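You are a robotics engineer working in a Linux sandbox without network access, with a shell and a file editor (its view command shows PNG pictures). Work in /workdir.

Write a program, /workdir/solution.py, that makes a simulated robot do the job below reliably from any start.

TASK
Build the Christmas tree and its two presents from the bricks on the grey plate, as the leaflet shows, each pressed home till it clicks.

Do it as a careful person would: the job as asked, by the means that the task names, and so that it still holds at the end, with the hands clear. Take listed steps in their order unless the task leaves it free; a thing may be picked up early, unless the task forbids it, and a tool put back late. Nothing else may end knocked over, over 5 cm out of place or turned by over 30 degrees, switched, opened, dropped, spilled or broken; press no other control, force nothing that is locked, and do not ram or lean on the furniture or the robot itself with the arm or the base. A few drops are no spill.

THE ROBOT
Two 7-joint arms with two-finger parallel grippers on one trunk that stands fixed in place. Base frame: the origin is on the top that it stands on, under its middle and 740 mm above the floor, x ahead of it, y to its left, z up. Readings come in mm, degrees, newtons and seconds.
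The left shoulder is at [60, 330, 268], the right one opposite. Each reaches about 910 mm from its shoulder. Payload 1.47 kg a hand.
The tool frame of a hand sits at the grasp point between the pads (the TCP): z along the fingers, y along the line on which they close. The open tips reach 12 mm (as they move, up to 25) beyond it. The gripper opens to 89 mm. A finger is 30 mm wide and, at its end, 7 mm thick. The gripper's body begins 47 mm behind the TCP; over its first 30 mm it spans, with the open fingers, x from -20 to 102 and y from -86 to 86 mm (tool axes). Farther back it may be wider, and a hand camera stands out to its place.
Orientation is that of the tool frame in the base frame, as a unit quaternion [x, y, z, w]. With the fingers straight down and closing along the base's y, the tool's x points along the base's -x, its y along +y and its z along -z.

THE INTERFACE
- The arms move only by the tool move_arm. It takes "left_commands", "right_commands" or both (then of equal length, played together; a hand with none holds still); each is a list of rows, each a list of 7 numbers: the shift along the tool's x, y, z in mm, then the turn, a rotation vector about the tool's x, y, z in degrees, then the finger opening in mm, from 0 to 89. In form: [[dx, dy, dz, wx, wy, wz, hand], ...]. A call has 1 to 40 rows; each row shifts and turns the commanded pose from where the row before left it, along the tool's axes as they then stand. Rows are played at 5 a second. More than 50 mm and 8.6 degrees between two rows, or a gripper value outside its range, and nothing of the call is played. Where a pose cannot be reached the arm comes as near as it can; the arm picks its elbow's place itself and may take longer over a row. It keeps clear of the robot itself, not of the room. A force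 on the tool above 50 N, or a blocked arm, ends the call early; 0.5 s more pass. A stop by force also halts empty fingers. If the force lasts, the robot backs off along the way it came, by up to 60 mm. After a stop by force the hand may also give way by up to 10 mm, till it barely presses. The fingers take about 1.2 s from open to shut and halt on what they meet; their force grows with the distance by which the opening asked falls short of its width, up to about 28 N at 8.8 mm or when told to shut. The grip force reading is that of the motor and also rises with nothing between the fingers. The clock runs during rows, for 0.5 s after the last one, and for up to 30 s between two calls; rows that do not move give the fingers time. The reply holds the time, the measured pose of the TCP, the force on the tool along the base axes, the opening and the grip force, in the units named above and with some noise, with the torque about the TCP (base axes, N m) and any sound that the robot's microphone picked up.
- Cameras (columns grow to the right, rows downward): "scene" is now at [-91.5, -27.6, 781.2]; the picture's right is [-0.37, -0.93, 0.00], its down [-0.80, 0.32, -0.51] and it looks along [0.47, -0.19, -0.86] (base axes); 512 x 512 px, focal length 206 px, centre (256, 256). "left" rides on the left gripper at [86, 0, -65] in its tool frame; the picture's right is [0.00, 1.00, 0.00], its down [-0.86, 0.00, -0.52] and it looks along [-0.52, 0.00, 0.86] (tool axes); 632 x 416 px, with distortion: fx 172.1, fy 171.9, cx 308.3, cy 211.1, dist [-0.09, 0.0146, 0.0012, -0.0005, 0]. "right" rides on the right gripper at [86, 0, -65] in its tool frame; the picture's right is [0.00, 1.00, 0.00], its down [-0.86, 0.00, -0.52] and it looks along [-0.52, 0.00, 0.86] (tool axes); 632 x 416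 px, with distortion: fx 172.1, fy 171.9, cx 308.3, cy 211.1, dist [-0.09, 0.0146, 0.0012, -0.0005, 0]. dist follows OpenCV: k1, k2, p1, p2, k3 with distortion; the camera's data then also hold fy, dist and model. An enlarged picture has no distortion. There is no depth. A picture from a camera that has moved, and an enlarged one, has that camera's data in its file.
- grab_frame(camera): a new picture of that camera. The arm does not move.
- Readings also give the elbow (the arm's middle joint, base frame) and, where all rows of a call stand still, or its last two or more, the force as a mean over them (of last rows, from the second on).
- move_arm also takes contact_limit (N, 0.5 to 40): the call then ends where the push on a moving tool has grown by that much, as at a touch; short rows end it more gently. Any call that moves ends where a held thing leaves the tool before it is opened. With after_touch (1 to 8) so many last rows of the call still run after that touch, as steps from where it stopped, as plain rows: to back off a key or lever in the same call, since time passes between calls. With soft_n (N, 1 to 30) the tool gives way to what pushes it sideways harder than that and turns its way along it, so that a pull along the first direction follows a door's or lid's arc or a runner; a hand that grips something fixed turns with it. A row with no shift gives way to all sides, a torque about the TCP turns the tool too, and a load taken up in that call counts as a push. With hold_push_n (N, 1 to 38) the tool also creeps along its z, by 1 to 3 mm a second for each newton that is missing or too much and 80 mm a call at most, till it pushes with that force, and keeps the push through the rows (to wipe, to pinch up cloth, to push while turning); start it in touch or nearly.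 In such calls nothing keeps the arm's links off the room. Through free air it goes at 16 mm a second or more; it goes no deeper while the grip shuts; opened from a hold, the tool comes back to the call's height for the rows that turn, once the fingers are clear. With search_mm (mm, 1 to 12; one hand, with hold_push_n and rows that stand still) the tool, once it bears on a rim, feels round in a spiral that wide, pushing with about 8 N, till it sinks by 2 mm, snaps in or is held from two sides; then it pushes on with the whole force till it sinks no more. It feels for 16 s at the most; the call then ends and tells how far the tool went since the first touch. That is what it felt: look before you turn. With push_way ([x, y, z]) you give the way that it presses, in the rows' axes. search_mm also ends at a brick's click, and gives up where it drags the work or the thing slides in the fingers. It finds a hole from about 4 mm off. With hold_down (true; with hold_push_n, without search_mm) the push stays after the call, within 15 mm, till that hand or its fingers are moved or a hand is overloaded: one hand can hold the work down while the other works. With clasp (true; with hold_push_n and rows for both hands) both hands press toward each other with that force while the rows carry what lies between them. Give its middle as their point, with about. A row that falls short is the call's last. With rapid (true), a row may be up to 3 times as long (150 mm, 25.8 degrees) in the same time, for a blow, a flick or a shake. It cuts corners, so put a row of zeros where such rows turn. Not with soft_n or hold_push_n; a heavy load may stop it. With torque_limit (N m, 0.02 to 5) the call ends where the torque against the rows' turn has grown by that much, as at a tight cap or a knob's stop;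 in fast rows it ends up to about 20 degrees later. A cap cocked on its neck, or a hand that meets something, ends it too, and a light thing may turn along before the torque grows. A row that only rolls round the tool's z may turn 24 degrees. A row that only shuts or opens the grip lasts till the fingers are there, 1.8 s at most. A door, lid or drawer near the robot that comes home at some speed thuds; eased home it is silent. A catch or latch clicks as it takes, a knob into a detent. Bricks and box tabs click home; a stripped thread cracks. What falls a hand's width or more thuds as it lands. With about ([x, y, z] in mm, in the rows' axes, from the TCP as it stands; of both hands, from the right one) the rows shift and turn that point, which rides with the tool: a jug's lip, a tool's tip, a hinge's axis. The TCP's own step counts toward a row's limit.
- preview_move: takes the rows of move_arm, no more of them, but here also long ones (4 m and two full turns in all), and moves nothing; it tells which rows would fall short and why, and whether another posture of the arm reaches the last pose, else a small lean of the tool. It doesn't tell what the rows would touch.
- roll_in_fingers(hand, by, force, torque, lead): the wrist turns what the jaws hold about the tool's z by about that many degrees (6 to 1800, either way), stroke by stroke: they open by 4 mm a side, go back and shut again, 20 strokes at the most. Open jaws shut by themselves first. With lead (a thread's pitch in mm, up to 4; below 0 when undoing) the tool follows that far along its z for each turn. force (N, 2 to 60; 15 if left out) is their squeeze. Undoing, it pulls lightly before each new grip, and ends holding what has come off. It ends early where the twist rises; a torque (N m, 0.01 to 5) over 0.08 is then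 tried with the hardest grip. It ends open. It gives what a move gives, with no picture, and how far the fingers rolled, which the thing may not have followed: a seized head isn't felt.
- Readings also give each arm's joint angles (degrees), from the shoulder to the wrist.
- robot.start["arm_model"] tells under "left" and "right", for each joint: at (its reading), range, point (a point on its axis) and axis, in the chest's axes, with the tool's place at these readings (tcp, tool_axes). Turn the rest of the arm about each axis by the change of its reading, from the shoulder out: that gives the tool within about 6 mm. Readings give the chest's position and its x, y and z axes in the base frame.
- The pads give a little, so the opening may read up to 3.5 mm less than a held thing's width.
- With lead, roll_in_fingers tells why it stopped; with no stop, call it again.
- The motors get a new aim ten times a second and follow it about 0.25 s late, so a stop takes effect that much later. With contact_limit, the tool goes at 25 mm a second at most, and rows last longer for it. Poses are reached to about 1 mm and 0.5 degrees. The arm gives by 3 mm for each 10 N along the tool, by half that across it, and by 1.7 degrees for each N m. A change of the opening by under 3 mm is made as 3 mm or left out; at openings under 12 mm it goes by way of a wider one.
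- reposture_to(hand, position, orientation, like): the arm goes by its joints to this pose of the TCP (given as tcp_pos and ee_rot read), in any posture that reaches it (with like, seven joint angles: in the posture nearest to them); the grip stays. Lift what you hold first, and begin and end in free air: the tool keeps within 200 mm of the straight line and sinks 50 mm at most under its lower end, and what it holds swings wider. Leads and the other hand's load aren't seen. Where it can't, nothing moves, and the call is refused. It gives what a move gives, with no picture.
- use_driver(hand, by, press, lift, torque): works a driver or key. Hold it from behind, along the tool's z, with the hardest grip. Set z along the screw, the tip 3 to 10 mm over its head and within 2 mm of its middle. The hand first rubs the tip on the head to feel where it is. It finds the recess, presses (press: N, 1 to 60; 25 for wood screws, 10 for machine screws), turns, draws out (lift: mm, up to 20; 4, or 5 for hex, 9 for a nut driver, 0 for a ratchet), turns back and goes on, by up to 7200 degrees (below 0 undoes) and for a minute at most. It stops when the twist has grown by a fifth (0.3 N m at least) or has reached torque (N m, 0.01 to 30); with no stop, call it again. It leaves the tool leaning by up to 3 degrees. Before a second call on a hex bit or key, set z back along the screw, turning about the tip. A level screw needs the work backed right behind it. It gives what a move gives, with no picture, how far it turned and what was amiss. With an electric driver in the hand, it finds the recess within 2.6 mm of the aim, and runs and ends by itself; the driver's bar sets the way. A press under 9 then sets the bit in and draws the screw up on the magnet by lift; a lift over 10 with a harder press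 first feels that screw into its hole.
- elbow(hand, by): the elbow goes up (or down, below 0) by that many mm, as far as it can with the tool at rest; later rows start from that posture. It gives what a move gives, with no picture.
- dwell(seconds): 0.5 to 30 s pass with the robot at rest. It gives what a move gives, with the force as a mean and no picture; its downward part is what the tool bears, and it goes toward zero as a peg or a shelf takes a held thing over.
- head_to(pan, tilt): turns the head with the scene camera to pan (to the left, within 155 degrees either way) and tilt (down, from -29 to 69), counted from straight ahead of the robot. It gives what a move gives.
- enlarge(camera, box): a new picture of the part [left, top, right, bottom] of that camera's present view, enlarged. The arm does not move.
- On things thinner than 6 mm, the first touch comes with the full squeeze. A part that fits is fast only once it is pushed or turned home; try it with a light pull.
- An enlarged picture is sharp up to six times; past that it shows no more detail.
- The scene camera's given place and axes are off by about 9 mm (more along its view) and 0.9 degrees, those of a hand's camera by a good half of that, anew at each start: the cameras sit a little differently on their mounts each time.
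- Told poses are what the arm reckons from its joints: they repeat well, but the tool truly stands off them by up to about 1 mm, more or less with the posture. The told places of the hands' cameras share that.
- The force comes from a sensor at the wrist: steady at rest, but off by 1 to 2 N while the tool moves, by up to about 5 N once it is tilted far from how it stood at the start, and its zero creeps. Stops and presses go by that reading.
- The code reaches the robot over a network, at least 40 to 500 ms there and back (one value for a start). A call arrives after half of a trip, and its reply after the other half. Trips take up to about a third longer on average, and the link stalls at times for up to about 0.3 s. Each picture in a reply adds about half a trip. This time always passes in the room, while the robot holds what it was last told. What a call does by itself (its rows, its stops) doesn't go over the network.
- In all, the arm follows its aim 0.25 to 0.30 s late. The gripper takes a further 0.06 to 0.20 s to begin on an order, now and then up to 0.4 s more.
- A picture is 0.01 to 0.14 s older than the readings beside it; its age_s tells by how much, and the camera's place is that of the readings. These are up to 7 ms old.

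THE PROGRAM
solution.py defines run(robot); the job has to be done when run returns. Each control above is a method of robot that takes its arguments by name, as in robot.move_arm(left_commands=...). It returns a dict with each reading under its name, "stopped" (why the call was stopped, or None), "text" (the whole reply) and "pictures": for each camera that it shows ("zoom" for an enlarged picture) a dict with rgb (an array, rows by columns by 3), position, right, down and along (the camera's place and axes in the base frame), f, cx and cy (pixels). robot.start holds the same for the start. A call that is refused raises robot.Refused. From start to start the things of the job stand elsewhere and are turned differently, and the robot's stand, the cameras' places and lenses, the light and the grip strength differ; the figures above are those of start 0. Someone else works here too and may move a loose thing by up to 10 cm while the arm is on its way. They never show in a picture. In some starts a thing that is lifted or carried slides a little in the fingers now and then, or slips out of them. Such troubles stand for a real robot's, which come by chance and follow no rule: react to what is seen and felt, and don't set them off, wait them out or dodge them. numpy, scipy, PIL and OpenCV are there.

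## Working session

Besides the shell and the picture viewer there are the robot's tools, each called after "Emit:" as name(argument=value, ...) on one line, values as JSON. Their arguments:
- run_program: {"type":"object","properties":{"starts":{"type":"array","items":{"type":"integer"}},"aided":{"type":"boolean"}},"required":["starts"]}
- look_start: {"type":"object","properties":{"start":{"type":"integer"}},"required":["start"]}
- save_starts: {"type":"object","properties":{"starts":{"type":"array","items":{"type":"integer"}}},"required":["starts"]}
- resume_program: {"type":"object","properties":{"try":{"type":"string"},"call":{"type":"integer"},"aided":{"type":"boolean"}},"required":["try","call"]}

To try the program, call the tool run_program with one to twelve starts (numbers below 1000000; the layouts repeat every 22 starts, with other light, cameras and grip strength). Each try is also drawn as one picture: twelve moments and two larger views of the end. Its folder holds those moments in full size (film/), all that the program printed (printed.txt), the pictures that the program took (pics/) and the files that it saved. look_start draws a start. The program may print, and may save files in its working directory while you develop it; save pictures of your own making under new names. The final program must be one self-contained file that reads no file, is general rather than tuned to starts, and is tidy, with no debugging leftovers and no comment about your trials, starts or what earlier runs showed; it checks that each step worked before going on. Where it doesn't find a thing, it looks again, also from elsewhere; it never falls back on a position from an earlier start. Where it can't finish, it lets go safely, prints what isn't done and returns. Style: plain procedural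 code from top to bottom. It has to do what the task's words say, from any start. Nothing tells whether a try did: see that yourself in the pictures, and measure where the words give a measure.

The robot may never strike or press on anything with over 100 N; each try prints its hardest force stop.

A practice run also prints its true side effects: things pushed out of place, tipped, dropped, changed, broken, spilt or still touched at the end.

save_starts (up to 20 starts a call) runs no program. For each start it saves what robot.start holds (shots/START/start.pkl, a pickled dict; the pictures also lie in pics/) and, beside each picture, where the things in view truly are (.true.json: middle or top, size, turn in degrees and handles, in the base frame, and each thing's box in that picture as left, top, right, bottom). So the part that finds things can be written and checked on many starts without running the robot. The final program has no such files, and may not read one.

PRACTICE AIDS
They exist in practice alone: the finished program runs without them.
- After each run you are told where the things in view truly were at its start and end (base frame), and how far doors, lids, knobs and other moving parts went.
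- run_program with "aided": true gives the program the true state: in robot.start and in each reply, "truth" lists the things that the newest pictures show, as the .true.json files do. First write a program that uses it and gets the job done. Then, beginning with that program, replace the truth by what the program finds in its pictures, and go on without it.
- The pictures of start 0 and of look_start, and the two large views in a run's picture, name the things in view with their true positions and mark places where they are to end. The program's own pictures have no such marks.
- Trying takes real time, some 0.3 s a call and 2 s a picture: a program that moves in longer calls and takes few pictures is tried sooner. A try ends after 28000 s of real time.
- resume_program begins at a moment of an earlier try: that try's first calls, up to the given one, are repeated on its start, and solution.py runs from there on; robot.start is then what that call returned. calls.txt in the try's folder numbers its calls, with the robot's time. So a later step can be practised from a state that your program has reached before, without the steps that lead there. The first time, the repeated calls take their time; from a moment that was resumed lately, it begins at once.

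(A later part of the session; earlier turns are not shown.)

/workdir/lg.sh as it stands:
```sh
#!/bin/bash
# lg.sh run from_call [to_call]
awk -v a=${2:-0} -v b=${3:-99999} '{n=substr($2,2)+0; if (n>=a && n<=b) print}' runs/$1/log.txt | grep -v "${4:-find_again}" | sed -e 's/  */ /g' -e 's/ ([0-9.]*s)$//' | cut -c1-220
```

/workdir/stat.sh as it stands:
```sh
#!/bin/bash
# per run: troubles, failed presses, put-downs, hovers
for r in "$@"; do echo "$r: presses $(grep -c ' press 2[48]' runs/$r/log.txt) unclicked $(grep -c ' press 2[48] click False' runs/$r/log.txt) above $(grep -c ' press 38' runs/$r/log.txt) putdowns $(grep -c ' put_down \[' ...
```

View /workdir/tmp/a.png

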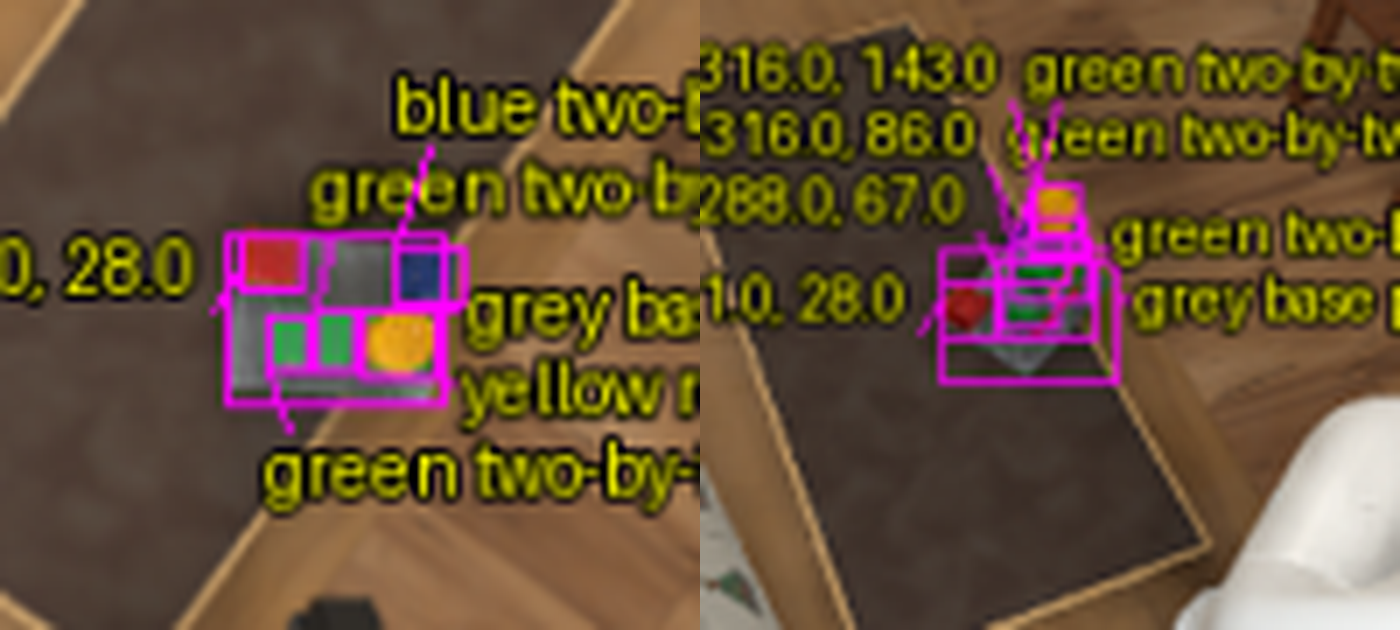

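Emit:
run_program(starts=[28,29,32,33,37,39,40,42,43,24])

```text
start 28: the program ran to its end; ended at 619 s after 400 calls; force stops 0; side effects: none; picture: runs/025_start28/film.png
truly, at the start (base frame, mm): grey base plate middle [518.0, 206.0, 15.0], turned 180.0 degrees; red two-by-four brick middle [902.0, 242.0, 12.0], turned -165.0 degrees; green two-by-six brick middle [351.0, 271.0, 22.0], turned -179.0 degrees; orange two-by-two brick middle [669.0, 94.0, 22.0], turned 69.0 degrees; green two-by-two sloped brick middle [732.0, 194.0, 22.0], turned -116.0 degrees; green two-by-two sloped brick middle [735.0, 133.0, 22.0], turned 2.0 degrees; green two-by-four brick middle [312.0, 340.0, 22.0], turned -121.0 degrees; green two-by-two sloped brick middle [385.0, 198.0, 22.0], turned 177.0 degrees; green two-by-two sloped brick middle [387.0, 131.0, 22.0], turned 2.0 degrees; green two-by-two brick middle [825.0, 208.0, 22.0], turned 53.0 degrees; yellow round brick middle [768.0, 332.0, 22.0], turned 22.0 degrees; blue two-by-two brick middle [218.0, 243.0, 22.0], turned 42.0 degrees; red two-by-two brick middle [639.0, 210.0, 22.0], turned 6.0 degrees; brick tree leaflet middle [634.0, -103.0, 133.0], turned -180.0 degrees; brick board middle [520.0, 205.0, 5.0], turned 180.0 degrees
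truly, at the end (base frame, mm): grey base plate middle [521.0, 204.0, 15.0], turned -179.0 degrees; red two-by-four brick middle [521.0, 188.0, 28.0], turned -179.0 degrees; green two-by-six brick middle [521.0, 188.0, 47.0], turned -179.0 degrees; orange two-by-two brick middle [521.0, 188.0, 67.0], turned 91.0 degrees; green two-by-two sloped brick middle [505.0, 187.0, 105.0], turned -179.0 degrees; green two-by-two sloped brick middle [537.0, 188.0, 105.0], turned 1.0 degrees; green two-by-four brick middle [521.0, 188.0, 86.0], turned -179.0 degrees; green two-by-two sloped brick middle [489.0, 187.0, 67.0], turned -179.0 degrees; green two-by-two sloped brick middle [553.0, 188.0, 67.0], turned 1.0 degrees; green two-by-two brick middle [521.0, 188.0, 124.0], turned 91.0 degrees; yellow round brick middle [521.0, 188.0, 143.0], turned 1.0 degrees; blue two-by-two brick middle [568.0, 237.0, 28.0], turned 1.0 degrees; red two-by-two brick middle [472.0, 234.0, 28.0], turned 91.0 degrees
Trouble with the green 2x4 brick: the arm did not arrive: stopped (left hand): the held thing left the tool; the commanded pose is now the measured one.

start 29: the program ran to its end; ended at 677 s after 428 calls; force stops 0; side effects: none; picture: runs/025_start29/film.png
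truly, at the start (base frame, mm): grey base plate middle [482.0, -206.0, 15.0], turned 0.0 degrees; red two-by-four brick middle [217.0, -332.0, 22.0], turned -178.0 degrees; green two-by-six brick middle [649.0, -271.0, 22.0], turned 1.0 degrees; orange two-by-two brick middle [333.0, -135.0, 22.0], turned 176.0 degrees; green two-by-two sloped brick middle [369.0, -223.0, 22.0], turned 152.0 degrees; green two-by-two sloped brick middle [265.0, -133.0, 22.0], turned -178.0 degrees; green two-by-four brick middle [750.0, -346.0, 22.0], turned 164.0 degrees; green two-by-two sloped brick middle [615.0, -198.0, 22.0], turned -3.0 degrees; green two-by-two sloped brick middle [613.0, -131.0, 22.0], turned -178.0 degrees; green two-by-two brick middle [171.0, -207.0, 22.0], turned 87.0 degrees; yellow round brick middle [121.0, -161.0, 12.0], turned 178.0 degrees; blue two-by-two brick middle [669.0, -339.0, 22.0], turned -64.0 degrees; red two-by-two brick middle [306.0, -267.0, 22.0], turned 93.0 degrees; brick tree leaflet middle [379.0, 119.0, 133.0], turned -8.0 degrees; brick board middle [480.0, -205.0, 5.0], turned 0.0 degrees
truly, at the end (base frame, mm): grey base plate middle [484.0, -205.0, 15.0], turned -1.0 degrees; red two-by-four brick middle [484.0, -189.0, 28.0], turned 179.0 degrees; green two-by-six brick middle [484.0, -189.0, 47.0], turned -1.0 degrees; orange two-by-two brick middle [484.0, -189.0, 67.0], turned 179.0 degrees; green two-by-two sloped brick middle [516.0, -189.0, 67.0], turned -1.0 degrees; green two-by-two sloped brick middle [468.0, -188.0, 105.0], turned 179.0 degrees; green two-by-four brick middle [484.0, -189.0, 86.0], turned 179.0 degrees; green two-by-two sloped brick middle [452.0, -188.0, 67.0], turned 179.0 degrees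; green two-by-two sloped brick middle [500.0, -189.0, 105.0], turned -1.0 degrees; green two-by-two brick middle [484.0, -189.0, 124.0], turned -1.0 degrees; yellow round brick middle [484.0, -189.0, 143.0], turned 179.0 degrees; blue two-by-two brick middle [669.0, -339.0, 22.0], turned -64.0 degrees; red two-by-two brick middle [502.0, -335.0, 26.0], turned 36.0 degrees
Trouble with the red 2x2 brick: the arm did not arrive: stopped (right hand): the held thing left the tool; the commanded pose is now the measured one.
Trouble with the red 2x2 brick: no hand can take it.
Trouble with the red 2x2 brick: no hand can take it.
Trouble with the red 2x2 brick: no hand can take it.
Trouble with the red 2x2 brick: no hand can take it.
Not built in: the red 2x2 brick.
Not built in: the blue 2x2 brick.

start 32: the program ran to its end; ended at 665 s after 412 calls; force stops 0; side effects: none; picture: runs/025_start32/film.png
truly, at the start (base frame, mm): grey base plate middle [482.0, -206.0, 15.0], turned 0.0 degrees; red two-by-four brick middle [193.0, -275.0, 22.0], turned 86.0 degrees; green two-by-six brick middle [652.0, -301.0, 22.0], turned -175.0 degrees; orange two-by-two brick middle [330.0, -34.0, 12.0], turned 45.0 degrees; green two-by-two sloped brick middle [363.0, -202.0, 22.0], turned -126.0 degrees; green two-by-two sloped brick middle [268.0, -145.0, 22.0], turned 97.0 degrees; green two-by-four brick middle [699.0, -202.0, 22.0], turned -2.0 degrees; green two-by-two sloped brick middle [615.0, -198.0, 22.0], turned -3.0 degrees; green two-by-two sloped brick middle [613.0, -131.0, 22.0], turned -178.0 degrees; green two-by-two brick middle [140.0, -130.0, 19.0], turned 123.0 degrees; yellow round brick middle [116.0, -188.0, 12.0],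 turned -117.0 degrees; blue two-by-two brick middle [780.0, -177.0, 22.0], turned -72.0 degrees; red two-by-two brick middle [356.0, -268.0, 22.0], turned 54.0 degrees; brick tree leaflet middle [504.0, 111.0, 133.0], turned 2.0 degrees; brick board middle [480.0, -205.0, 5.0], turned 0.0 degrees
truly, at the end (base frame, mm): grey base plate middle [482.0, -205.0, 15.0], turned -1.0 degrees; green two-by-six brick middle [483.0, -189.0, 47.0], turned 179.0 degrees; orange two-by-two brick middle [483.0, -189.0, 67.0], turned -1.0 degrees; green two-by-two sloped brick middle [515.0, -190.0, 67.0], turned -1.0 degrees; green two-by-two sloped brick middle [467.0, -189.0, 105.0], turned 179.0 degrees; green two-by-four brick middle [483.0, -189.0, 86.0], turned -1.0 degrees; green two-by-two sloped brick middle [451.0, -189.0, 67.0], turned 179.0 degrees; green two-by-two sloped brick middle [499.0, -189.0, 105.0], turned -1.0 degrees; green two-by-two brick middle [483.0, -189.0, 124.0], turned -1.0 degrees; yellow round brick middle [483.0, -189.0, 143.0], turned 179.0 degrees; blue two-by-two brick middle [434.0, -237.0, 28.0], turned -1.0 degrees; red two-by-two brick middle [530.0, -238.0, 28.0], turned -1.0 degrees
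Trouble with the green 2x4 brick: the arm did not arrive: stopped (right hand): the held thing left the tool; the commanded pose is now the measured one.
Trouble with the green slope brick: the arm did not arrive: stopped (right hand): the held thing left the tool; the commanded pose is now the measured one.
Trouble with the yellow round brick: the arm did not arrive: stopped (right hand): the held thing left the tool; the commanded pose is now the measured one.

start 33: the program ran to its end; ended at 508 s after 352 calls; force stops 0; side effects: none; picture: runs/025_start33/film.png
truly, at the start (base frame, mm): grey base plate middle [482.0, -206.0, 15.0], turned 0.0 degrees; red two-by-four brick middle [189.0, -146.0, 22.0], turned -138.0 degrees; green two-by-six brick middle [649.0, -271.0, 22.0], turned 1.0 degrees; orange two-by-two brick middle [288.0, -167.0, 22.0], turned 137.0 degrees; green two-by-two sloped brick middle [366.0, -274.0, 22.0], turned 166.0 degrees; green two-by-two sloped brick middle [332.0, -65.0, 22.0], turned 17.0 degrees; green two-by-four brick middle [776.0, -206.0, 22.0], turned -111.0 degrees; green two-by-two sloped brick middle [615.0, -198.0, 22.0], turned -3.0 degrees; green two-by-two sloped brick middle [613.0, -131.0, 22.0], turned -178.0 degrees; green two-by-two brick middle [158.0, -270.0, 22.0], turned -38.0 degrees; yellow round brick middle [112.0, -172.0, 12.0], turned 136.0 degrees; blue two-by-two brick middle [734.0, -319.0, 22.0], turned 128.0 degrees; red two-by-two brick middle [269.0, -292.0, 22.0], turned -17.0 degrees; brick tree leaflet middle [514.0, 122.0, 133.0], turned 2.0 degrees; brick board middle [480.0, -205.0, 5.0], turned 0.0 degrees
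truly, at the end (base frame, mm): grey base plate middle [484.0, -205.0, 15.0], turned -1.0 degrees; red two-by-four brick middle [484.0, -189.0, 28.0], turned 179.0 degrees; green two-by-six brick middle [484.0, -190.0, 47.0], turned -1.0 degrees; orange two-by-two brick middle [484.0, -190.0, 67.0], turned 89.0 degrees; green two-by-two sloped brick middle [452.0, -189.0, 67.0], turned 179.0 degrees; green two-by-two sloped brick middle [468.0, -190.0, 105.0], turned 179.0 degrees; green two-by-four brick middle [484.0, -190.0, 86.0], turned 179.0 degrees; green two-by-two sloped brick middle [516.0, -190.0, 67.0], turned -1.0 degrees; green two-by-two sloped brick middle [500.0, -190.0, 105.0], turned -1.0 degrees; green two-by-two brick middle [484.0, -190.0, 124.0], turned -1.0 degrees; yellow round brick middle [484.0, -190.0, 143.0], turned 89.0 degrees; blue two-by-two brick middle [435.0, -237.0, 28.0], turned 89.0 degrees; red two-by-two brick middle [531.0, -238.0, 28.0], turned -91.0 degrees

start 37: the program ran to its end; ended at 1273 s after 693 calls; force stops 0; side effects: none; picture: runs/025_start37/film.png
truly, at the start (base frame, mm): grey base plate middle [518.0, 206.0, 15.0], turned 180.0 degrees; red two-by-four brick middle [864.0, 151.0, 17.0], turned 93.0 degrees; green two-by-six brick middle [351.0, 271.0, 22.0], turned -179.0 degrees; orange two-by-two brick middle [667.0, 135.0, 22.0], turned -4.0 degrees; green two-by-two sloped brick middle [662.0, 281.0, 22.0], turned -68.0 degrees; green two-by-two sloped brick middle [723.0, 169.0, 22.0], turned 174.0 degrees; green two-by-four brick middle [300.0, 202.0, 22.0], turned 178.0 degrees; green two-by-two sloped brick middle [385.0, 198.0, 22.0], turned 177.0 degrees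; green two-by-two sloped brick middle [387.0, 131.0, 22.0], turned 2.0 degrees; green two-by-two brick middle [897.0, 253.0, 12.0], turned 40.0 degrees; yellow round brick middle [768.0, 245.0, 22.0], turned -23.0 degrees; blue two-by-two brick middle [319.0, 358.0, 19.0], turned 13.0 degrees; red two-by-two brick middle [620.0, 214.0, 22.0], turned 150.0 degrees; brick tree leaflet middle [558.0, -104.0, 133.0], turned -171.0 degrees; brick board middle [520.0, 205.0, 5.0], turned -180.0 degrees
truly, at the end (base frame, mm): grey base plate middle [518.0, 206.0, 15.0], turned 180.0 degrees; red two-by-four brick middle [784.0, 118.0, 22.0], turned 60.0 degrees; green two-by-six brick middle [351.0, 271.0, 22.0], turned -179.0 degrees; orange two-by-two brick middle [667.0, 135.0, 22.0], turned -4.0 degrees; green two-by-two sloped brick middle [662.0, 281.0, 22.0], turned -68.0 degrees; green two-by-two sloped brick middle [723.0, 169.0, 22.0], turned 174.0 degrees; green two-by-four brick middle [300.0, 202.0, 22.0], turned 178.0 degrees; green two-by-two sloped brick middle [385.0, 198.0, 22.0], turned 177.0 degrees; green two-by-two sloped brick middle [387.0, 131.0, 22.0], turned 2.0 degrees; green two-by-two brick middle [897.0, 253.0, 12.0], turned 40.0 degrees; yellow round brick middle [768.0, 245.0, 22.0], turned -23.0 degrees; blue two-by-two brick middle [319.0, 358.0, 19.0], turned 12.0 degrees; red two-by-two brick middle [620.0, 214.0, 22.0], turned 150.0 degrees
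Trouble with the red 2x4 brick: it could not be taken squarely.
Trouble with the red 2x4 brick: it could not be taken squarely.
Trouble with the red 2x4 brick: it could not be taken squarely.
Trouble with the red 2x4 brick: it could not be taken squarely.
Trouble with the red 2x4 brick: it could not be taken squarely.
Not built in: the red 2x4 brick.
Not built in: the green 2x6 brick.
Not built in: the orange 2x2 brick.
Not built in: the green slope brick.
Not built in: the green slope brick.
Not built in: the green 2x4 brick.
Not built in: the green slope brick.
Not built in: the green slope brick.
Not built in: the green 2x2 brick.
Not built in: the yellow round brick.
Not built in: the red 2x2 brick.
Not built in: the blue 2x2 brick.

start 39: the program ran to its end; ended at 549 s after 393 calls; force stops 0; side effects: none; picture: runs/025_start39/film.png
truly, at the start (base frame, mm): grey base plate middle [482.0, -206.0, 15.0], turned 0.0 degrees; red two-by-four brick middle [182.0, -203.0, 22.0], turned 168.0 degrees; green two-by-six brick middle [649.0, -271.0, 22.0], turned 1.0 degrees; orange two-by-two brick middle [298.0, -159.0, 22.0], turned -152.0 degrees; green two-by-two sloped brick middle [345.0, -267.0, 22.0], turned -7.0 degrees; green two-by-two sloped brick middle [233.0, -124.0, 22.0], turned 177.0 degrees; green two-by-four brick middle [699.0, -202.0, 22.0], turned -2.0 degrees; green two-by-two sloped brick middle [615.0, -198.0, 22.0], turned -3.0 degrees; green two-by-two sloped brick middle [613.0, -131.0, 22.0], turned -178.0 degrees; green two-by-two brick middle [116.0, -216.0, 12.0], turned 6.0 degrees; yellow round brick middle [124.0, -139.0, 12.0], turned 103.0 degrees; blue two-by-two brick middle [677.0, -373.0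, 12.0], turned -76.0 degrees; red two-by-two brick middle [445.0, -299.0, 22.0], turned -175.0 degrees; brick tree leaflet middle [578.0, 121.0, 133.0], turned -7.0 degrees; brick board middle [480.0, -205.0, 5.0], turned 0.0 degrees
truly, at the end (base frame, mm): grey base plate middle [484.0, -207.0, 15.0], turned 0.0 degrees; red two-by-four brick middle [484.0, -191.0, 28.0], turned 180.0 degrees; green two-by-six brick middle [484.0, -191.0, 47.0], turned 0.0 degrees; orange two-by-two brick middle [484.0, -191.0, 67.0], turned 180.0 degrees; green two-by-two sloped brick middle [452.0, -191.0, 67.0], turned 180.0 degrees; green two-by-two sloped brick middle [468.0, -191.0, 105.0], turned 180.0 degrees; green two-by-four brick middle [484.0, -191.0, 86.0], turned 0.0 degrees; green two-by-two sloped brick middle [516.0, -191.0, 66.0], turned 0.0 degrees; green two-by-two sloped brick middle [500.0, -191.0, 105.0], turned 0.0 degrees; green two-by-two brick middle [484.0, -191.0, 124.0], turned 0.0 degrees; yellow round brick middle [484.0, -191.0, 143.0], turned 90.0 degrees; blue two-by-two brick middle [435.0, -239.0, 28.0], turned -90.0 degrees; red two-by-two brick middle [531.0, -239.0, 28.0], turned 90.0 degrees

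start 40: the program ran to its end; ended at 81 s after 61 calls; force stops 0; side effects: none; picture: runs/025_start40/film.png
truly, at the start (base frame, mm): grey base plate middle [482.0, -206.0, 15.0], turned 0.0 degrees; red two-by-four brick middle [156.0, -128.0, 22.0], turned 94.0 degrees; green two-by-six brick middle [688.0, -326.0, 22.0], turned -10.0 degrees; orange two-by-two brick middle [315.0, -325.0, 22.0], turned -102.0 degrees; green two-by-two sloped brick middle [328.0, -213.0, 22.0], turned -64.0 degrees; green two-by-two sloped brick middle [265.0, -133.0, 22.0], turned -178.0 degrees; green two-by-four brick middle [699.0, -202.0, 22.0], turned -2.0 degrees; green two-by-two sloped brick middle [615.0, -198.0, 22.0], turned -3.0 degrees; green two-by-two sloped brick middle [613.0, -131.0, 22.0], turned -178.0 degrees; green two-by-two brick middle [131.0, -231.0, 17.0], turned -52.0 degrees; yellow round brick middle [190.0, -275.0, 22.0], turned 73.0 degrees; blue two-by-two brick middle [773.0, -278.0, 22.0], turned -158.0 degrees; red two-by-two brick middle [270.0, -236.0, 22.0], turned -79.0 degrees; brick tree leaflet middle [538.0, 107.0, 133.0], turned 7.0 degrees; brick board middle [480.0, -205.0, 5.0], turned 0.0 degrees
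truly, at the end (base frame, mm): grey base plate middle [482.0, -206.0, 15.0], turned 0.0 degrees; red two-by-four brick middle [156.0, -128.0, 22.0], turned 94.0 degrees; green two-by-six brick middle [688.0, -326.0, 22.0], turned -10.0 degrees; orange two-by-two brick middle [315.0, -325.0, 22.0], turned -102.0 degrees; green two-by-two sloped brick middle [328.0, -213.0, 22.0], turned -64.0 degrees; green two-by-two sloped brick middle [265.0, -133.0, 22.0], turned -178.0 degrees; green two-by-four brick middle [699.0, -202.0, 22.0], turned -2.0 degrees; green two-by-two sloped brick middle [615.0, -198.0, 22.0], turned -3.0 degrees; green two-by-two sloped brick middle [613.0, -131.0, 22.0], turned -178.0 degrees; green two-by-two brick middle [131.0, -231.0, 17.0], turned -52.0 degrees; yellow round brick middle [190.0, -275.0, 22.0], turned 73.0 degrees; blue two-by-two brick middle [773.0, -278.0, 22.0], turned -158.0 degrees; red two-by-two brick middle [270.0, -236.0, 22.0], turned -79.0 degrees; brick board middle [480.0, -205.0, 5.0], turned 0.0 degrees; brick tree leaflet middle [538.0, 107.0, 133.0], turned 7.0 degrees
While looking around: the plate was not found.
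While looking around: the plate was not found.
While looking around: the plate was not found.
While looking around: the plate was not found.
While looking around: the plate was not found.
While looking around: the plate was not found.
While looking around: the plate was not found.
Trouble with finding the things: the plate was not found.
Nothing is built.

start 42: the program ran to its end; ended at 649 s after 370 calls; force stops 0; side effects: none; picture: runs/025_start42/film.png
truly, at the start (base frame, mm): grey base plate middle [518.0, 206.0, 15.0], turned 180.0 degrees; red two-by-four brick middle [829.0, 324.0, 22.0], turned -70.0 degrees; green two-by-six brick middle [358.0, 351.0, 21.0], turned -51.0 degrees; orange two-by-two brick middle [670.0, 69.0, 22.0], turned -170.0 degrees; green two-by-two sloped brick middle [616.0, 291.0, 22.0], turned 97.0 degrees; green two-by-two sloped brick middle [735.0, 133.0, 22.0], turned 2.0 degrees; green two-by-four brick middle [237.0, 186.0, 22.0], turned 61.0 degrees; green two-by-two sloped brick middle [385.0, 198.0, 22.0], turned 177.0 degrees; green two-by-two sloped brick middle [387.0, 131.0, 22.0], turned 2.0 degrees; green two-by-two brick middle [876.0, 120.0, 12.0], turned 85.0 degrees; yellow round brick middle [770.0, 249.0, 22.0], turned 98.0 degrees; blue two-by-two brick middle [257.0, 303.0, 22.0], turned -113.0 degrees; red two-by-two brick middle [697.0, 208.0, 22.0], turned -104.0 degrees; brick tree leaflet middle [490.0, -105.0, 133.0], turned -175.0 degrees; brick board middle [520.0, 205.0, 5.0], turned -180.0 degrees
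truly, at the end (base frame, mm): grey base plate middle [520.0, 207.0, 15.0], turned 180.0 degrees; red two-by-four brick middle [520.0, 191.0, 28.0], turned 180.0 degrees; green two-by-six brick middle [520.0, 191.0, 47.0], turned 180.0 degrees; orange two-by-two brick middle [520.0, 191.0, 67.0], turned 180.0 degrees; green two-by-two sloped brick middle [488.0, 191.0, 67.0], turned 180.0 degrees; green two-by-two sloped brick middle [536.0, 191.0, 105.0], turned 0.0 degrees; green two-by-four brick middle [520.0, 191.0, 86.0], turned 180.0 degrees; green two-by-two sloped brick middle [552.0, 191.0, 66.0], turned 0.0 degrees; green two-by-two sloped brick middle [504.0, 191.0, 105.0], turned 180.0 degrees; green two-by-two brick middle [520.0, 191.0, 124.0], turned 90.0 degrees; yellow round brick middle [520.0, 191.0, 143.0], turned 90.0 degrees; blue two-by-two brick middle [568.0, 239.0, 28.0], turned 0.0 degrees; red two-by-two brick middle [472.0, 239.0, 28.0], turned 0.0 degrees

start 43: the program ran to its end; ended at 528 s after 426 calls; force stops 0; side effects: none; picture: runs/025_start43/film.png
truly, at the start (base frame, mm): grey base plate middle [482.0, -206.0, 15.0], turned 0.0 degrees; red two-by-four brick middle [121.0, -126.0, 17.0], turned -27.0 degrees; green two-by-six brick middle [649.0, -271.0, 22.0], turned 1.0 degrees; orange two-by-two brick middle [333.0, -46.0, 17.0], turned -128.0 degrees; green two-by-two sloped brick middle [252.0, -287.0, 22.0], turned 79.0 degrees; green two-by-two sloped brick middle [265.0, -133.0, 22.0], turned -178.0 degrees; green two-by-four brick middle [699.0, -202.0, 22.0], turned -2.0 degrees; green two-by-two sloped brick middle [615.0, -198.0, 22.0], turned -3.0 degrees; green two-by-two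 sloped brick middle [613.0, -131.0, 22.0], turned -178.0 degrees; green two-by-two brick middle [183.0, -325.0, 22.0], turned -127.0 degrees; yellow round brick middle [233.0, -200.0, 22.0], turned 148.0 degrees; blue two-by-two brick middle [663.0, -360.0, 18.0], turned -70.0 degrees; red two-by-two brick middle [363.0, -238.0, 22.0], turned 153.0 degrees; brick tree leaflet middle [414.0, 115.0, 133.0], turned 2.0 degrees; brick board middle [480.0, -205.0, 5.0], turned 0.0 degrees
truly, at the end (base frame, mm): grey base plate middle [481.0, -206.0, 15.0], turned 0.0 degrees; red two-by-four brick middle [482.0, -190.0, 28.0], turned 180.0 degrees; green two-by-six brick middle [482.0, -190.0, 47.0], turned 0.0 degrees; orange two-by-two brick middle [482.0, -190.0, 67.0], turned 180.0 degrees; green two-by-two sloped brick middle [466.0, -190.0, 105.0], turned 180.0 degrees; green two-by-two sloped brick middle [498.0, -190.0, 105.0], turned 0.0 degrees; green two-by-four brick middle [482.0, -190.0, 86.0], turned 0.0 degrees; green two-by-two sloped brick middle [514.0, -190.0, 67.0], turned 0.0 degrees; green two-by-two sloped brick middle [450.0, -190.0, 67.0], turned 180.0 degrees; green two-by-two brick middle [482.0, -190.0, 124.0], turned -91.0 degrees; yellow round brick middle [482.0, -190.0, 143.0], turned 89.0 degrees; blue two-by-two brick middle [433.0, -238.0, 28.0], turned 0.0 degrees; red two-by-two brick middle [529.0, -238.0, 28.0], turned 90.0 degrees
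Trouble with the red 2x4 brick: the arm did not arrive: stopped (right hand): the held thing left the tool; the commanded pose is now the measured one.
Trouble with the green slope brick: the fingers did not close on the brick.
Trouble with the green 2x2 brick: the arm did not arrive: stopped (right hand): the held thing left the tool; the commanded pose is now the measured one.

start 24: the program ran to its end; ended at 603 s after 426 calls; force stops 0; side effects: none; picture: runs/025_start24/film.png
truly, at the start (base frame, mm): grey base plate middle [601.0, 309.0, 15.0], turned 24.0 degrees; red two-by-four brick middle [768.0, 218.0, 22.0], turned -5.0 degrees; green two-by-six brick middle [214.0, 168.0, 22.0], turned 113.0 degrees; orange two-by-two brick middle [667.0, 134.0, 22.0], turned -4.0 degrees; green two-by-two sloped brick middle [722.0, 270.0, 22.0], turned 174.0 degrees; green two-by-two sloped brick middle [735.0, 133.0, 22.0], turned 2.0 degrees; green two-by-four brick middle [379.0, 353.0, 21.0], turned 124.0 degrees; green two-by-two sloped brick middle [385.0, 198.0, 22.0], turned 177.0 degrees; green two-by-two sloped brick middle [387.0, 131.0, 22.0], turned 2.0 degrees; green two-by-two brick middle [881.0, 265.0, 12.0], turned -74.0 degrees; yellow round brick middle [882.0, 101.0, 12.0], turned -52.0 degrees; blue two-by-two brick middle [238.0, 373.0, 12.0], turned -148.0 degrees; red two-by-two brick middle [590.0, 194.0, 22.0], turned 81.0 degrees; brick tree leaflet middle [593.0, -122.0, 133.0], turned 173.0 degrees; brick board middle [520.0, 205.0, 5.0], turned -180.0 degrees
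truly, at the end (base frame, mm): grey base plate middle [606.0, 309.0, 15.0], turned 24.0 degrees; red two-by-four brick middle [599.0, 324.0, 28.0], turned 24.0 degrees; green two-by-six brick middle [599.0, 324.0, 47.0], turned -156.0 degrees; orange two-by-two brick middle [599.0, 324.0, 67.0], turned 24.0 degrees; green two-by-two sloped brick middle [628.0, 337.0, 67.0], turned 24.0 degrees; green two-by-two sloped brick middle [570.0, 311.0, 67.0], turned -156.0 degrees; green two-by-four brick middle [599.0, 324.0, 86.0], turned -156.0 degrees; green two-by-two sloped brick middle [614.0, 331.0, 105.0], turned 24.0 degrees; green two-by-two sloped brick middle [584.0, 318.0, 105.0], turned -156.0 degrees; green two-by-two brick middle [599.0, 324.0, 124.0], turned -66.0 degrees; yellow round brick middle [599.0, 324.0, 143.0], turned -66.0 degrees; blue two-by-two brick middle [575.0, 261.0, 28.0], turned 114.0 degrees; red two-by-two brick middle [662.0, 300.0, 28.0], turned 114.0 degrees
```

```bash
cd /workdir; ./stat.sh $(ls runs | grep ^025_) | cut -c1-130; ./lg.sh 025_start40 0 22 xxx; ./lg.sh 025_start37 0 130 'find_again\|identify\|search_build' | cut -c1-200
```

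```text
025_start24: presses 13 unclicked 1 above 0 putdowns 6 hover 0 calib 1 done 12 end 598.0
025_start28: presses 13 unclicked 1 above 0 putdowns 3 hover 0 calib 1 done 12 end 614.2
 269.1 #174 reposture_to {} stopped: stopped (left hand): the held thing left the tool; the commanded pose is now the measured one
 271.4 #174 PRINT Trouble with the green 2x4 brick: the arm did not arrive: stopped (left hand): the held thing left the tool; the
025_start29: presses 11 unclicked 1 above 0 putdowns 3 hover 0 calib 2 done 10 end 676.9
 429.1 #333 reposture_to {} stopped: stopped (right hand): the held thing left the tool; the commanded pose is now the measured on
 432.2 #333 PRINT Trouble with the red 2x2 brick: the arm did not arrive: stopped (right hand): the held thing left the tool; the 
 478.7 #357 PRINT Trouble with the red 2x2 brick: no hand can take it.
 535.0 #376 PRINT Trouble with the red 2x2 brick: no hand can take it.
 590.2 #395 PRINT Trouble with the red 2x2 brick: no hand can take it.
 643.6 #414 PRINT Trouble with the red 2x2 brick: no hand can take it.
 676.9 #428 PRINT Not built in: the red 2x2 brick.
 676.9 #428 PRINT Not built in: the blue 2x2 brick.
025_start32: presses 12 unclicked 0 above 0 putdowns 2 hover 0 calib 1 done 12 end 659.2
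 288.4 #173 reposture_to {} stopped: stopped (right hand): the held thing left the tool; the commanded pose is now the measured on
 290.9 #173 PRINT Trouble with the green 2x4 brick: the arm did not arrive: stopped (right hand): the held thing left the tool; th
 354.7 #219 reposture_to {} stopped: stopped (right hand): the held thing left the tool; the commanded pose is now the measured on
 358.6 #219 PRINT Trouble with the green slope brick: the arm did not arrive: stopped (right hand): the held thing left the tool; 
 530.8 #326 reposture_to {} stopped: stopped (right hand): the held thing left the tool; the commanded pose is now the measured on
 533.3 #326 PRINT Trouble with the yellow round brick: the arm did not arrive: stopped (right hand): the held thing left the tool;
025_start33: presses 12 unclicked 1 above 0 putdowns 2 hover 0 calib 1 done 12 end 502.3
025_start37: presses 0 unclicked 0 above 0 putdowns 40 hover 0 calib 1 done 0 end 1272.6
 278.5 #147 PRINT Trouble with the red 2x4 brick: it could not be taken squarely.
 526.4 #279 PRINT Trouble with the red 2x4 brick: it could not be taken squarely.
 770.6 #410 PRINT Trouble with the red 2x4 brick: it could not be taken squarely.
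1012.2 #541 PRINT Trouble with the red 2x4 brick: it could not be taken squarely.
1249.0 #672 PRINT Trouble with the red 2x4 brick: it could not be taken squarely.
1272.6 #693 PRINT Not built in: the red 2x4 brick.
1272.6 #693 PRINT Not built in: the green 2x6 brick.
1272.6 #693 PRINT Not built in: the orange 2x2 brick.
1272.6 #693 PRINT Not built in: the green slope brick.
1272.6 #693 PRINT Not built in: the green slope brick.
1272.6 #693 PRINT Not built in: the green 2x4 brick.
1272.6 #693 PRINT Not built in: the green slope brick.
1272.6 #693 PRINT Not built in: the green slope brick.
1272.6 #693 PRINT Not built in: the green 2x2 brick.
1272.6 #693 PRINT Not built in: the yellow round brick.
1272.6 #693 PRINT Not built in: the red 2x2 brick.
1272.6 #693 PRINT Not built in: the blue 2x2 brick.
025_start39: presses 14 unclicked 2 above 0 putdowns 3 hover 0 calib 1 done 12 end 543.7
025_start40: presses 0 unclicked 0 above 0 putdowns 0 hover 0 calib 0 done 0 end 74.3
 15.9 #13 PRINT While looking around: the plate was not found.
 24.8 #21 PRINT While looking around: the plate was not found.
 34.7 #29 PRINT While looking around: the plate was not found.
 43.9 #37 PRINT While looking around: the plate was not found.
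 54.0 #45 PRINT While looking around: the plate was not found.
 64.5 #53 PRINT While looking around: the plate was not found.
 74.3 #61 PRINT While looking around: the plate was not found.
 74.3 #61 PRINT Trouble with finding the things: the plate was not found.
 74.3 #61 PRINT Nothing is built.
025_start42: presses 12 unclicked 0 above 0 putdowns 3 hover 1 calib 1 done 12 end 642.2
025_start43: presses 12 unclicked 0 above 0 putdowns 2 hover 0 calib 1 done 12 end 522.2
 83.0 #55 reposture_to {} stopped: stopped (right hand): the held thing left the tool; the commanded pose is now the measured one 
 86.1 #55 PRINT Trouble with the red 2x4 brick: the arm did not arrive: stopped (right hand): the held thing left the tool; the co
 224.1 #173 PRINT Trouble with the green slope brick: the fingers did not close on the brick.
 392.5 #310 reposture_to {} stopped: stopped (right hand): the held thing left the tool; the commanded pose is now the measured on
 394.8 #310 PRINT Trouble with the green 2x2 brick: the arm did not arrive: stopped (right hand): the held thing left the tool; th
 3.1 #3 find_board_and_leaflet [ 473.4 -218.1 0. -0.4 0. ] [521.4 94.8 0. 6.8 0. ]
 15.9 #7 find_again board [ 482.2 -207.8 0. -0.4 0. ] 0.93
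 15.9 #8 find_again leaflet [542.5 104. 0. 6.4 0. ] 0.99
 15.9 #9 search_build [ 562.9 -208.7 3.1 -179.9 4.3] 0.35
 15.9 #10 search_build [ 412.8 -265.7 9.6 16. 0.7] 0.13
 15.9 #11 search_build [ 201.2 -288.5 5.3 89.6 3.3] 0.21
 15.9 #12 search_build [ 81.8 -323.7 5. 151.9 2. ] 0.15
 15.9 #13 search_build [ 22.4 -13.4 16.6 138.3 1.7] 0.20
 15.9 #13 PRINT While looking around: the plate was not found.
 24.8 #15 find_again board [ 480.9 -209.6 0. -0.4 0. ] 0.91
 24.8 #16 find_again leaflet [541.7 99.6 0. 6.7 0. ] 0.91
 24.8 #17 search_build [ 419.1 -210.3 9.1 -0.4 1.5] 0.43
 24.8 #18 search_build [ 406.7 -259.6 4. 3.3 3.6] 0.17
 24.8 #19 search_build [ 84. -324.6 21.9 139.4 0.7] 0.12
 24.8 #20 search_build [382.6 121.8 8.4 17.4 2.2] 0.12
 24.8 #21 search_build [22. -7.1 7.4 56.3 2.6] 0.17
 24.8 #21 PRINT While looking around: the plate was not found.
 3.9 #3 find_board_and_leaflet [ 553.1 211.7 0. -179.9 0. ] [ 581.2 -99.4 0. -170.3 0. ]
 33.8 #17 calibrate left [-0.26 -0.4 3.46 -0.11 0.42 0.09] [518.6 205.7 10. -0.2 0.1]
 36.2 #33 survey 12 missing {}
 36.2 #33 survey 12 missing {}
 36.2 #33 plan_pick left red 2x4 [860.1 151. 5.9 92.3 23.8] grip [-21.6 0. 26.26 42.89 -42.89 -82.39] gap 79 cost 20.6 q [ 15. 57. -1. 65. -15. 29. 28.]
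 60.1 #36 plan_pick left red 2x4 [859.6 150.7 6.5 92.9 24. ] grip [-21.6 -0. 26.26 42.89 -42.89 -82.39] gap 79 cost 20.6 q [ 15. 57. -2. 64. -16. 30. 30.]
 70.6 #41 look_at_held [-21.58 -0.08 26.16 42.87 -42.92 -81.83] 0.82 gap 63.6
 75.3 #44 look_at_held [-21.48 -0.12 26.17 42.98 -43.11 -81.79] 0.84 gap 63.6
 82.3 #48 put_down [784.3 116.8 10. 60. 0. ]
 82.3 #48 plan_pick left red 2x4 [784.3 116.8 10. 60. 0. ] grip [ -7.01 0. 31. 11.77 -11.77 -89.44] gap 79 cost 7.8 q [ 15. 52. 0. 65. 5. 48. -18.]
 92.7 #52 plan_pick left red 2x4 [784.8 116.7 10.4 60. 0.2] grip [ -7.01 0. 31. 11.77 -11.77 -89.44] gap 79 cost 7.8 q [ 15. 52. 0. 64. 5. 49. -18.]
 105.1 #57 look_at_held [ -7.17 -0.04 31.04 11.9 -11.92 -89.48] 0.89 gap 63.6
 106.4 #59 look_at_held [ -7.18 -0.03 31.04 11.9 -11.93 -89.5 ] 0.88 gap 63.6
 113.5 #63 put_down [784.3 116.8 10. 60. 0. ]
 113.5 #63 plan_pick left red 2x4 [784.3 116.8 10. 60. 0. ] grip [ -7.01 0. 31. 11.77 -11.77 -89.44] gap 79 cost 7.8 q [ 15. 52. 0. 65. 5. 48. -18.]
 121.1 #66 plan_pick left red 2x4 [784.8 116.5 10.6 59.9 0.2] grip [ -7.01 -0. 31. 11.77 -11.77 -89.44] gap 79 cost 7.8 q [ 15. 52. 0. 65. 5. 49. -18.]
 133.1 #71 look_at_held [ -7.62 -0.05 31.47 12.11 -12.04 -89.44] 0.89 gap 63.6
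 134.3 #73 look_at_held [ -7.65 -0.06 31.49 12.11 -12.02 -89.4 ] 0.89 gap 63.6
 141.6 #77 put_down [784.3 116.8 10. 60. 0. ]
 141.6 #77 plan_pick left red 2x4 [784.3 116.8 10. 60. 0. ] grip [ -7.01 0. 31. 11.77 -11.77 -89.44] gap 79 cost 7.8 q [ 15. 52. 0. 65. 5. 48. -18.]
 148.7 #80 plan_pick left red 2x4 [784.7 116.5 10.7 60. 0.3] grip [ -7.01 -0. 31. 11.77 -11.77 -89.44] gap 79 cost 7.8 q [ 15. 53. 0. 64. 5. 49. -18.]
 161.0 #85 look_at_held [ -7.47 -0.1 32.1 12.06 -11.69 -89.52] 0.88 gap 63.6
 162.3 #87 look_at_held [ -7.46 -0.12 32.11 12.11 -11.67 -89.49] 0.89 gap 63.6
 169.5 #91 put_down [784.3 116.8 10. 60. 0. ]
 169.5 #91 plan_pick left red 2x4 [784.3 116.8 10. 60. 0. ] grip [ -7.01 0. 31. 11.77 -11.77 -89.44] gap 79 cost 7.8 q [ 15. 52. 0. 65. 5. 48. -18.]
 176.9 #94 plan_pick left red 2x4 [784.1 116.8 9.9 60. 0.2] grip [ -7.01 -0. 31. 11.77 -11.77 -89.44] gap 79 cost 7.8 q [ 15. 52. 0. 65. 5. 49. -18.]
 188.3 #99 look_at_held [ -7.27 -0.04 31.37 11.97 -11.92 -89.56] 0.89 gap 63.6
 189.6 #101 look_at_held [ -7.27 -0.05 31.36 12.02 -11.95 -89.57] 0.88 gap 63.6
 196.8 #105 put_down [784.3 116.8 10. 60. 0. ]
 196.8 #105 plan_pick left red 2x4 [784.3 116.8 10. 60. 0. ] grip [ -7.01 0. 31. 11.77 -11.77 -89.44] gap 79 cost 7.8 q [ 15. 52. 0. 65. 5. 48. -18.]
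 204.0 #108 plan_pick left red 2x4 [784.3 116.8 10.6 59.9 0.3] grip [ -7.01 0. 31. 11.77 -11.77 -89.44] gap 79 cost 7.8 q [ 15. 52. 0. 64. 5. 49. -18.]
 215.9 #113 look_at_held [ -7.39 -0.05 32.39 11.84 -11.8 -89.42] 0.89 gap 63.6
 217.2 #115 look_at_held [ -7.39 -0.08 32.37 11.86 -11.8 -89.39] 0.89 gap 63.6
 224.4 #119 put_down [784.3 116.8 10. 60. 0. ]
 224.4 #119 plan_pick left red 2x4 [784.3 116.8 10. 60. 0. ] grip [ -7.01 0. 31. 11.77 -11.77 -89.44] gap 79 cost 7.8 q [ 15. 52. 0. 65. 5. 48. -18.]
 231.7 #122 plan_pick left red 2x4 [784.9 116.8 10.8 59.9 0.4] grip [ -7.01 0. 31. 11.77 -11.77 -89.44] gap 79 cost 7.8 q [ 15. 53. 0. 64. 5. 49. -18.]
 242.6 #127 look_at_held [ -7.7 -0.06 32.14 11.83 -11.68 -89.49] 0.88 gap 63.6
 243.8 #129 look_at_held [ -7.68 -0.08 32.14 11.86 -11.68 -89.48] 0.88 gap 63.6
```

```bash
cd /workdir && cat tmp/vv.py; cat tmp/a1.py | head -30; python3 tmp/vv.py 025_start40 7 9 15 17
```

```text
import sys, pickle, numpy as np, cv2
sys.path.insert(0,'/workdir')
import core
from core import *
def load(run, n):
    d = pickle.load(open(f'/workdir/runs/{run}/v{int(n):04d}.pkl','rb'))
    for k,v in d['world'].items(): setattr(world,k,v)
    return d, make_view(d['pic'], d['hand'])
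def draw(img, view, shape, T, col, others=NOTHING, s=1):
    p,_ = seen_edges(view, shape, T, others, most=3000)
    for x,y in (project(view, apply(T,p))+0.5)*s-0.5: cv2.circle(img,(int(round(x)),int(round(y))),0,col,-1)
def mont(ims, cols, name='/workdir/tmp/a.png'):
    h=max(i.shape[0] for i in ims); w=max(i.shape[1] for i in ims)
    rows=(len(ims)+cols-1)//cols
    M=np.zeros((h*rows,w*cols,3),np.uint8)
    for k,i in enumerate(ims): M[k//cols*h:k//cols*h+i.shape[0],k%cols*w:k%cols*w+i.shape[1]]=i
    cv2.imwrite(name,M)
if __name__=='__main__':
    ims=[]; over = '-o' in sys.argv
    args=[a for a in sys.argv[1:] if a!='-o']
    run=None
    for a in args:
        if '_' in a: run=a; continue
        d,view=load(run,a)
        img=d['pic']['rgb'][...,::-1].copy()
        if over:
            h=world.held.get(d['hand'])
            o=NOTHING
            if h:
                draw(img,view,SHAPES[h.kind],view.tool@h.grip,(255,255,0)); o=moved(view.tool@h.grip,SHAPES[h.kind].solids)
            draw(img,view,build_shape(),world.plate,(255,0,255),o)
            for b in world.loose: draw(img,view,SHAPES[b.kind],b.pose,(255,255,255),o)
        cv2.putText(img,f'{run} {a}',(5,15),0,0.5,(0,255,255),1)
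        ims.append(img)
    mont(ims, 2 if len(ims)<=6 else 3)
# held-fit study: collect sight views from runs
import sys,re; sys.path.insert(0,'/workdir/tmp')
from vv import *
np.set_printoptions(precision=2, suppress=True, linewidth=220)
def episodes(run):
    eps=[]; cur=None; clicked=False
    for l in open(f'/workdir/runs/{run}/log.txt'):
        p=l.split(); n=int(p[1][1:]); what=p[2]
        if what=='plan_pick': cur=None
        if what=='look_at_held' and cur is None and 'TROUBLE' not in l:
            cur=dict(run=run,first=n,sights=[],seated=None); eps.append(cur); clicked=False
        if cur is None: continue
        if what=='press': clicked='click True' in l
        if what=='sight' and 'TROUBLE' not in l:
            cur['sights'].append(n)
            if clicked and cur['seated'] is None: cur['seated']=n
    return [e for e in eps if e['seated']]
if __name__=='__main__':
  for run in sys.argv[1:]:
    for e in episodes(run):
        d,view=load(run,e['first']); hand=d['hand']; held=world.held[hand]; g0=held.grip.copy(); step=STEPS[len(world.built)]
        print(run,step[:2],'planned',twist(g0@FINGERS_DOWN))
        for n in [e['first']]+e['sights']:
            d,view=load(run,n)
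            others=bodies(known_parts()[1:])
            across=abs(g0[1,1])>0.7
            out=[]
            for fr in ((3,3,3,4,4,4),(3,0.1,0.1,0.1,0.1,0.1) if across else (0.1,3,0.1,0.1,0.1,0.1)):
                T,m=fit_edges(view,SHAPES[held.kind],view.tool@g0,fr,2,others)
                out.append((twist(inverse(view.tool)@T@inverse(g0)@shift(*g0[:3,3]))-np.r_[g0[:3,3],0,0,0],m,T))
```

View /workdir/tmp/a.png

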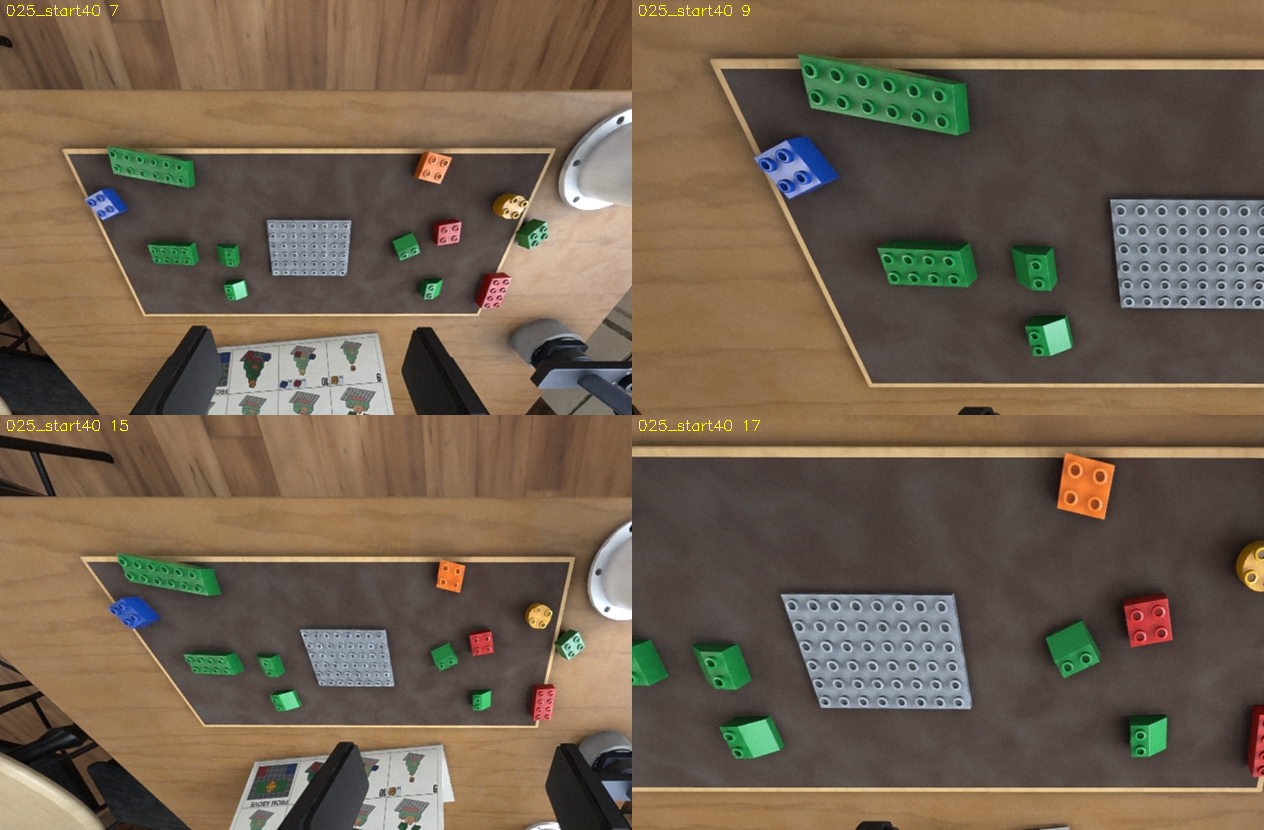

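Emit:
save_starts(starts=[22,23,25,26,27,30,31,34,35,36,38,41,44,45,46,47,48,49,50,51])

```text
shots/22: start.pkl, pics/000_scene.true.json, pics/000_right.true.json, pics/000_left.true.json
shots/23: start.pkl, pics/000_scene.true.json, pics/000_right.true.json, pics/000_left.true.json
shots/25: start.pkl, pics/000_scene.true.json, pics/000_right.true.json, pics/000_left.true.json
shots/26: start.pkl, pics/000_scene.true.json, pics/000_right.true.json, pics/000_left.true.json
shots/27: start.pkl, pics/000_scene.true.json, pics/000_right.true.json, pics/000_left.true.json
shots/30: start.pkl, pics/000_scene.true.json, pics/000_right.true.json, pics/000_left.true.json
shots/31: start.pkl, pics/000_scene.true.json, pics/000_right.true.json, pics/000_left.true.json
shots/34: start.pkl, pics/000_scene.true.json, pics/000_right.true.json, pics/000_left.true.json
shots/35: start.pkl, pics/000_scene.true.json, pics/000_right.true.json, pics/000_left.true.json
shots/36: start.pkl, pics/000_scene.true.json, pics/000_right.true.json, pics/000_left.true.json
shots/38: start.pkl, pics/000_scene.true.json, pics/000_right.true.json, pics/000_left.true.json
shots/41: start.pkl, pics/000_scene.true.json, pics/000_right.true.json, pics/000_left.true.json
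shots/44: start.pkl, pics/000_scene.true.json, pics/000_right.true.json, pics/000_left.true.json
shots/45: start.pkl, pics/000_scene.true.json, pics/000_right.true.json, pics/000_left.true.json
shots/46: start.pkl, pics/000_scene.true.json, pics/000_right.true.json, pics/000_left.true.json
shots/47: start.pkl, pics/000_scene.true.json, pics/000_right.true.json, pics/000_left.true.json
shots/48: start.pkl, pics/000_scene.true.json, pics/000_right.true.json, pics/000_left.true.json
shots/49: start.pkl, pics/000_scene.true.json, pics/000_right.true.json, pics/000_left.true.json
shots/50: start.pkl, pics/000_scene.true.json, pics/000_right.true.json, pics/000_left.true.json
shots/51: start.pkl, pics/000_scene.true.json, pics/000_right.true.json, pics/000_left.true.json
```

Emit:
save_starts(starts=[52,53,54,55,56,57,58,59,60,61,62,63,64,65,66,67,68,69,70,71])

```text
shots/52: start.pkl, pics/000_scene.true.json, pics/000_right.true.json, pics/000_left.true.json
shots/53: start.pkl, pics/000_scene.true.json, pics/000_right.true.json, pics/000_left.true.json
shots/54: start.pkl, pics/000_scene.true.json, pics/000_right.true.json, pics/000_left.true.json
shots/55: start.pkl, pics/000_scene.true.json, pics/000_right.true.json, pics/000_left.true.json
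shots/56: start.pkl, pics/000_scene.true.json, pics/000_right.true.json, pics/000_left.true.json
shots/57: start.pkl, pics/000_scene.true.json, pics/000_right.true.json, pics/000_left.true.json
shots/58: start.pkl, pics/000_scene.true.json, pics/000_right.true.json, pics/000_left.true.json
shots/59: start.pkl, pics/000_scene.true.json, pics/000_right.true.json, pics/000_left.true.json
shots/60: start.pkl, pics/000_scene.true.json, pics/000_right.true.json, pics/000_left.true.json
shots/61: start.pkl, pics/000_scene.true.json, pics/000_right.true.json, pics/000_left.true.json
shots/62: start.pkl, pics/000_scene.true.json, pics/000_right.true.json, pics/000_left.true.json
shots/63: start.pkl, pics/000_scene.true.json, pics/000_right.true.json, pics/000_left.true.json
shots/64: start.pkl, pics/000_scene.true.json, pics/000_right.true.json, pics/000_left.true.json
shots/65: start.pkl, pics/000_scene.true.json, pics/000_right.true.json, pics/000_left.true.json
shots/66: start.pkl, pics/000_scene.true.json, pics/000_right.true.json, pics/000_left.true.json
shots/67: start.pkl, pics/000_scene.true.json, pics/000_right.true.json, pics/000_left.true.json
shots/68: start.pkl, pics/000_scene.true.json, pics/000_right.true.json, pics/000_left.true.json
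shots/69: start.pkl, pics/000_scene.true.json, pics/000_right.true.json, pics/000_left.true.json
shots/70: start.pkl, pics/000_scene.true.json, pics/000_right.true.json, pics/000_left.true.json
shots/71: start.pkl, pics/000_scene.true.json, pics/000_right.true.json, pics/000_left.true.json
```

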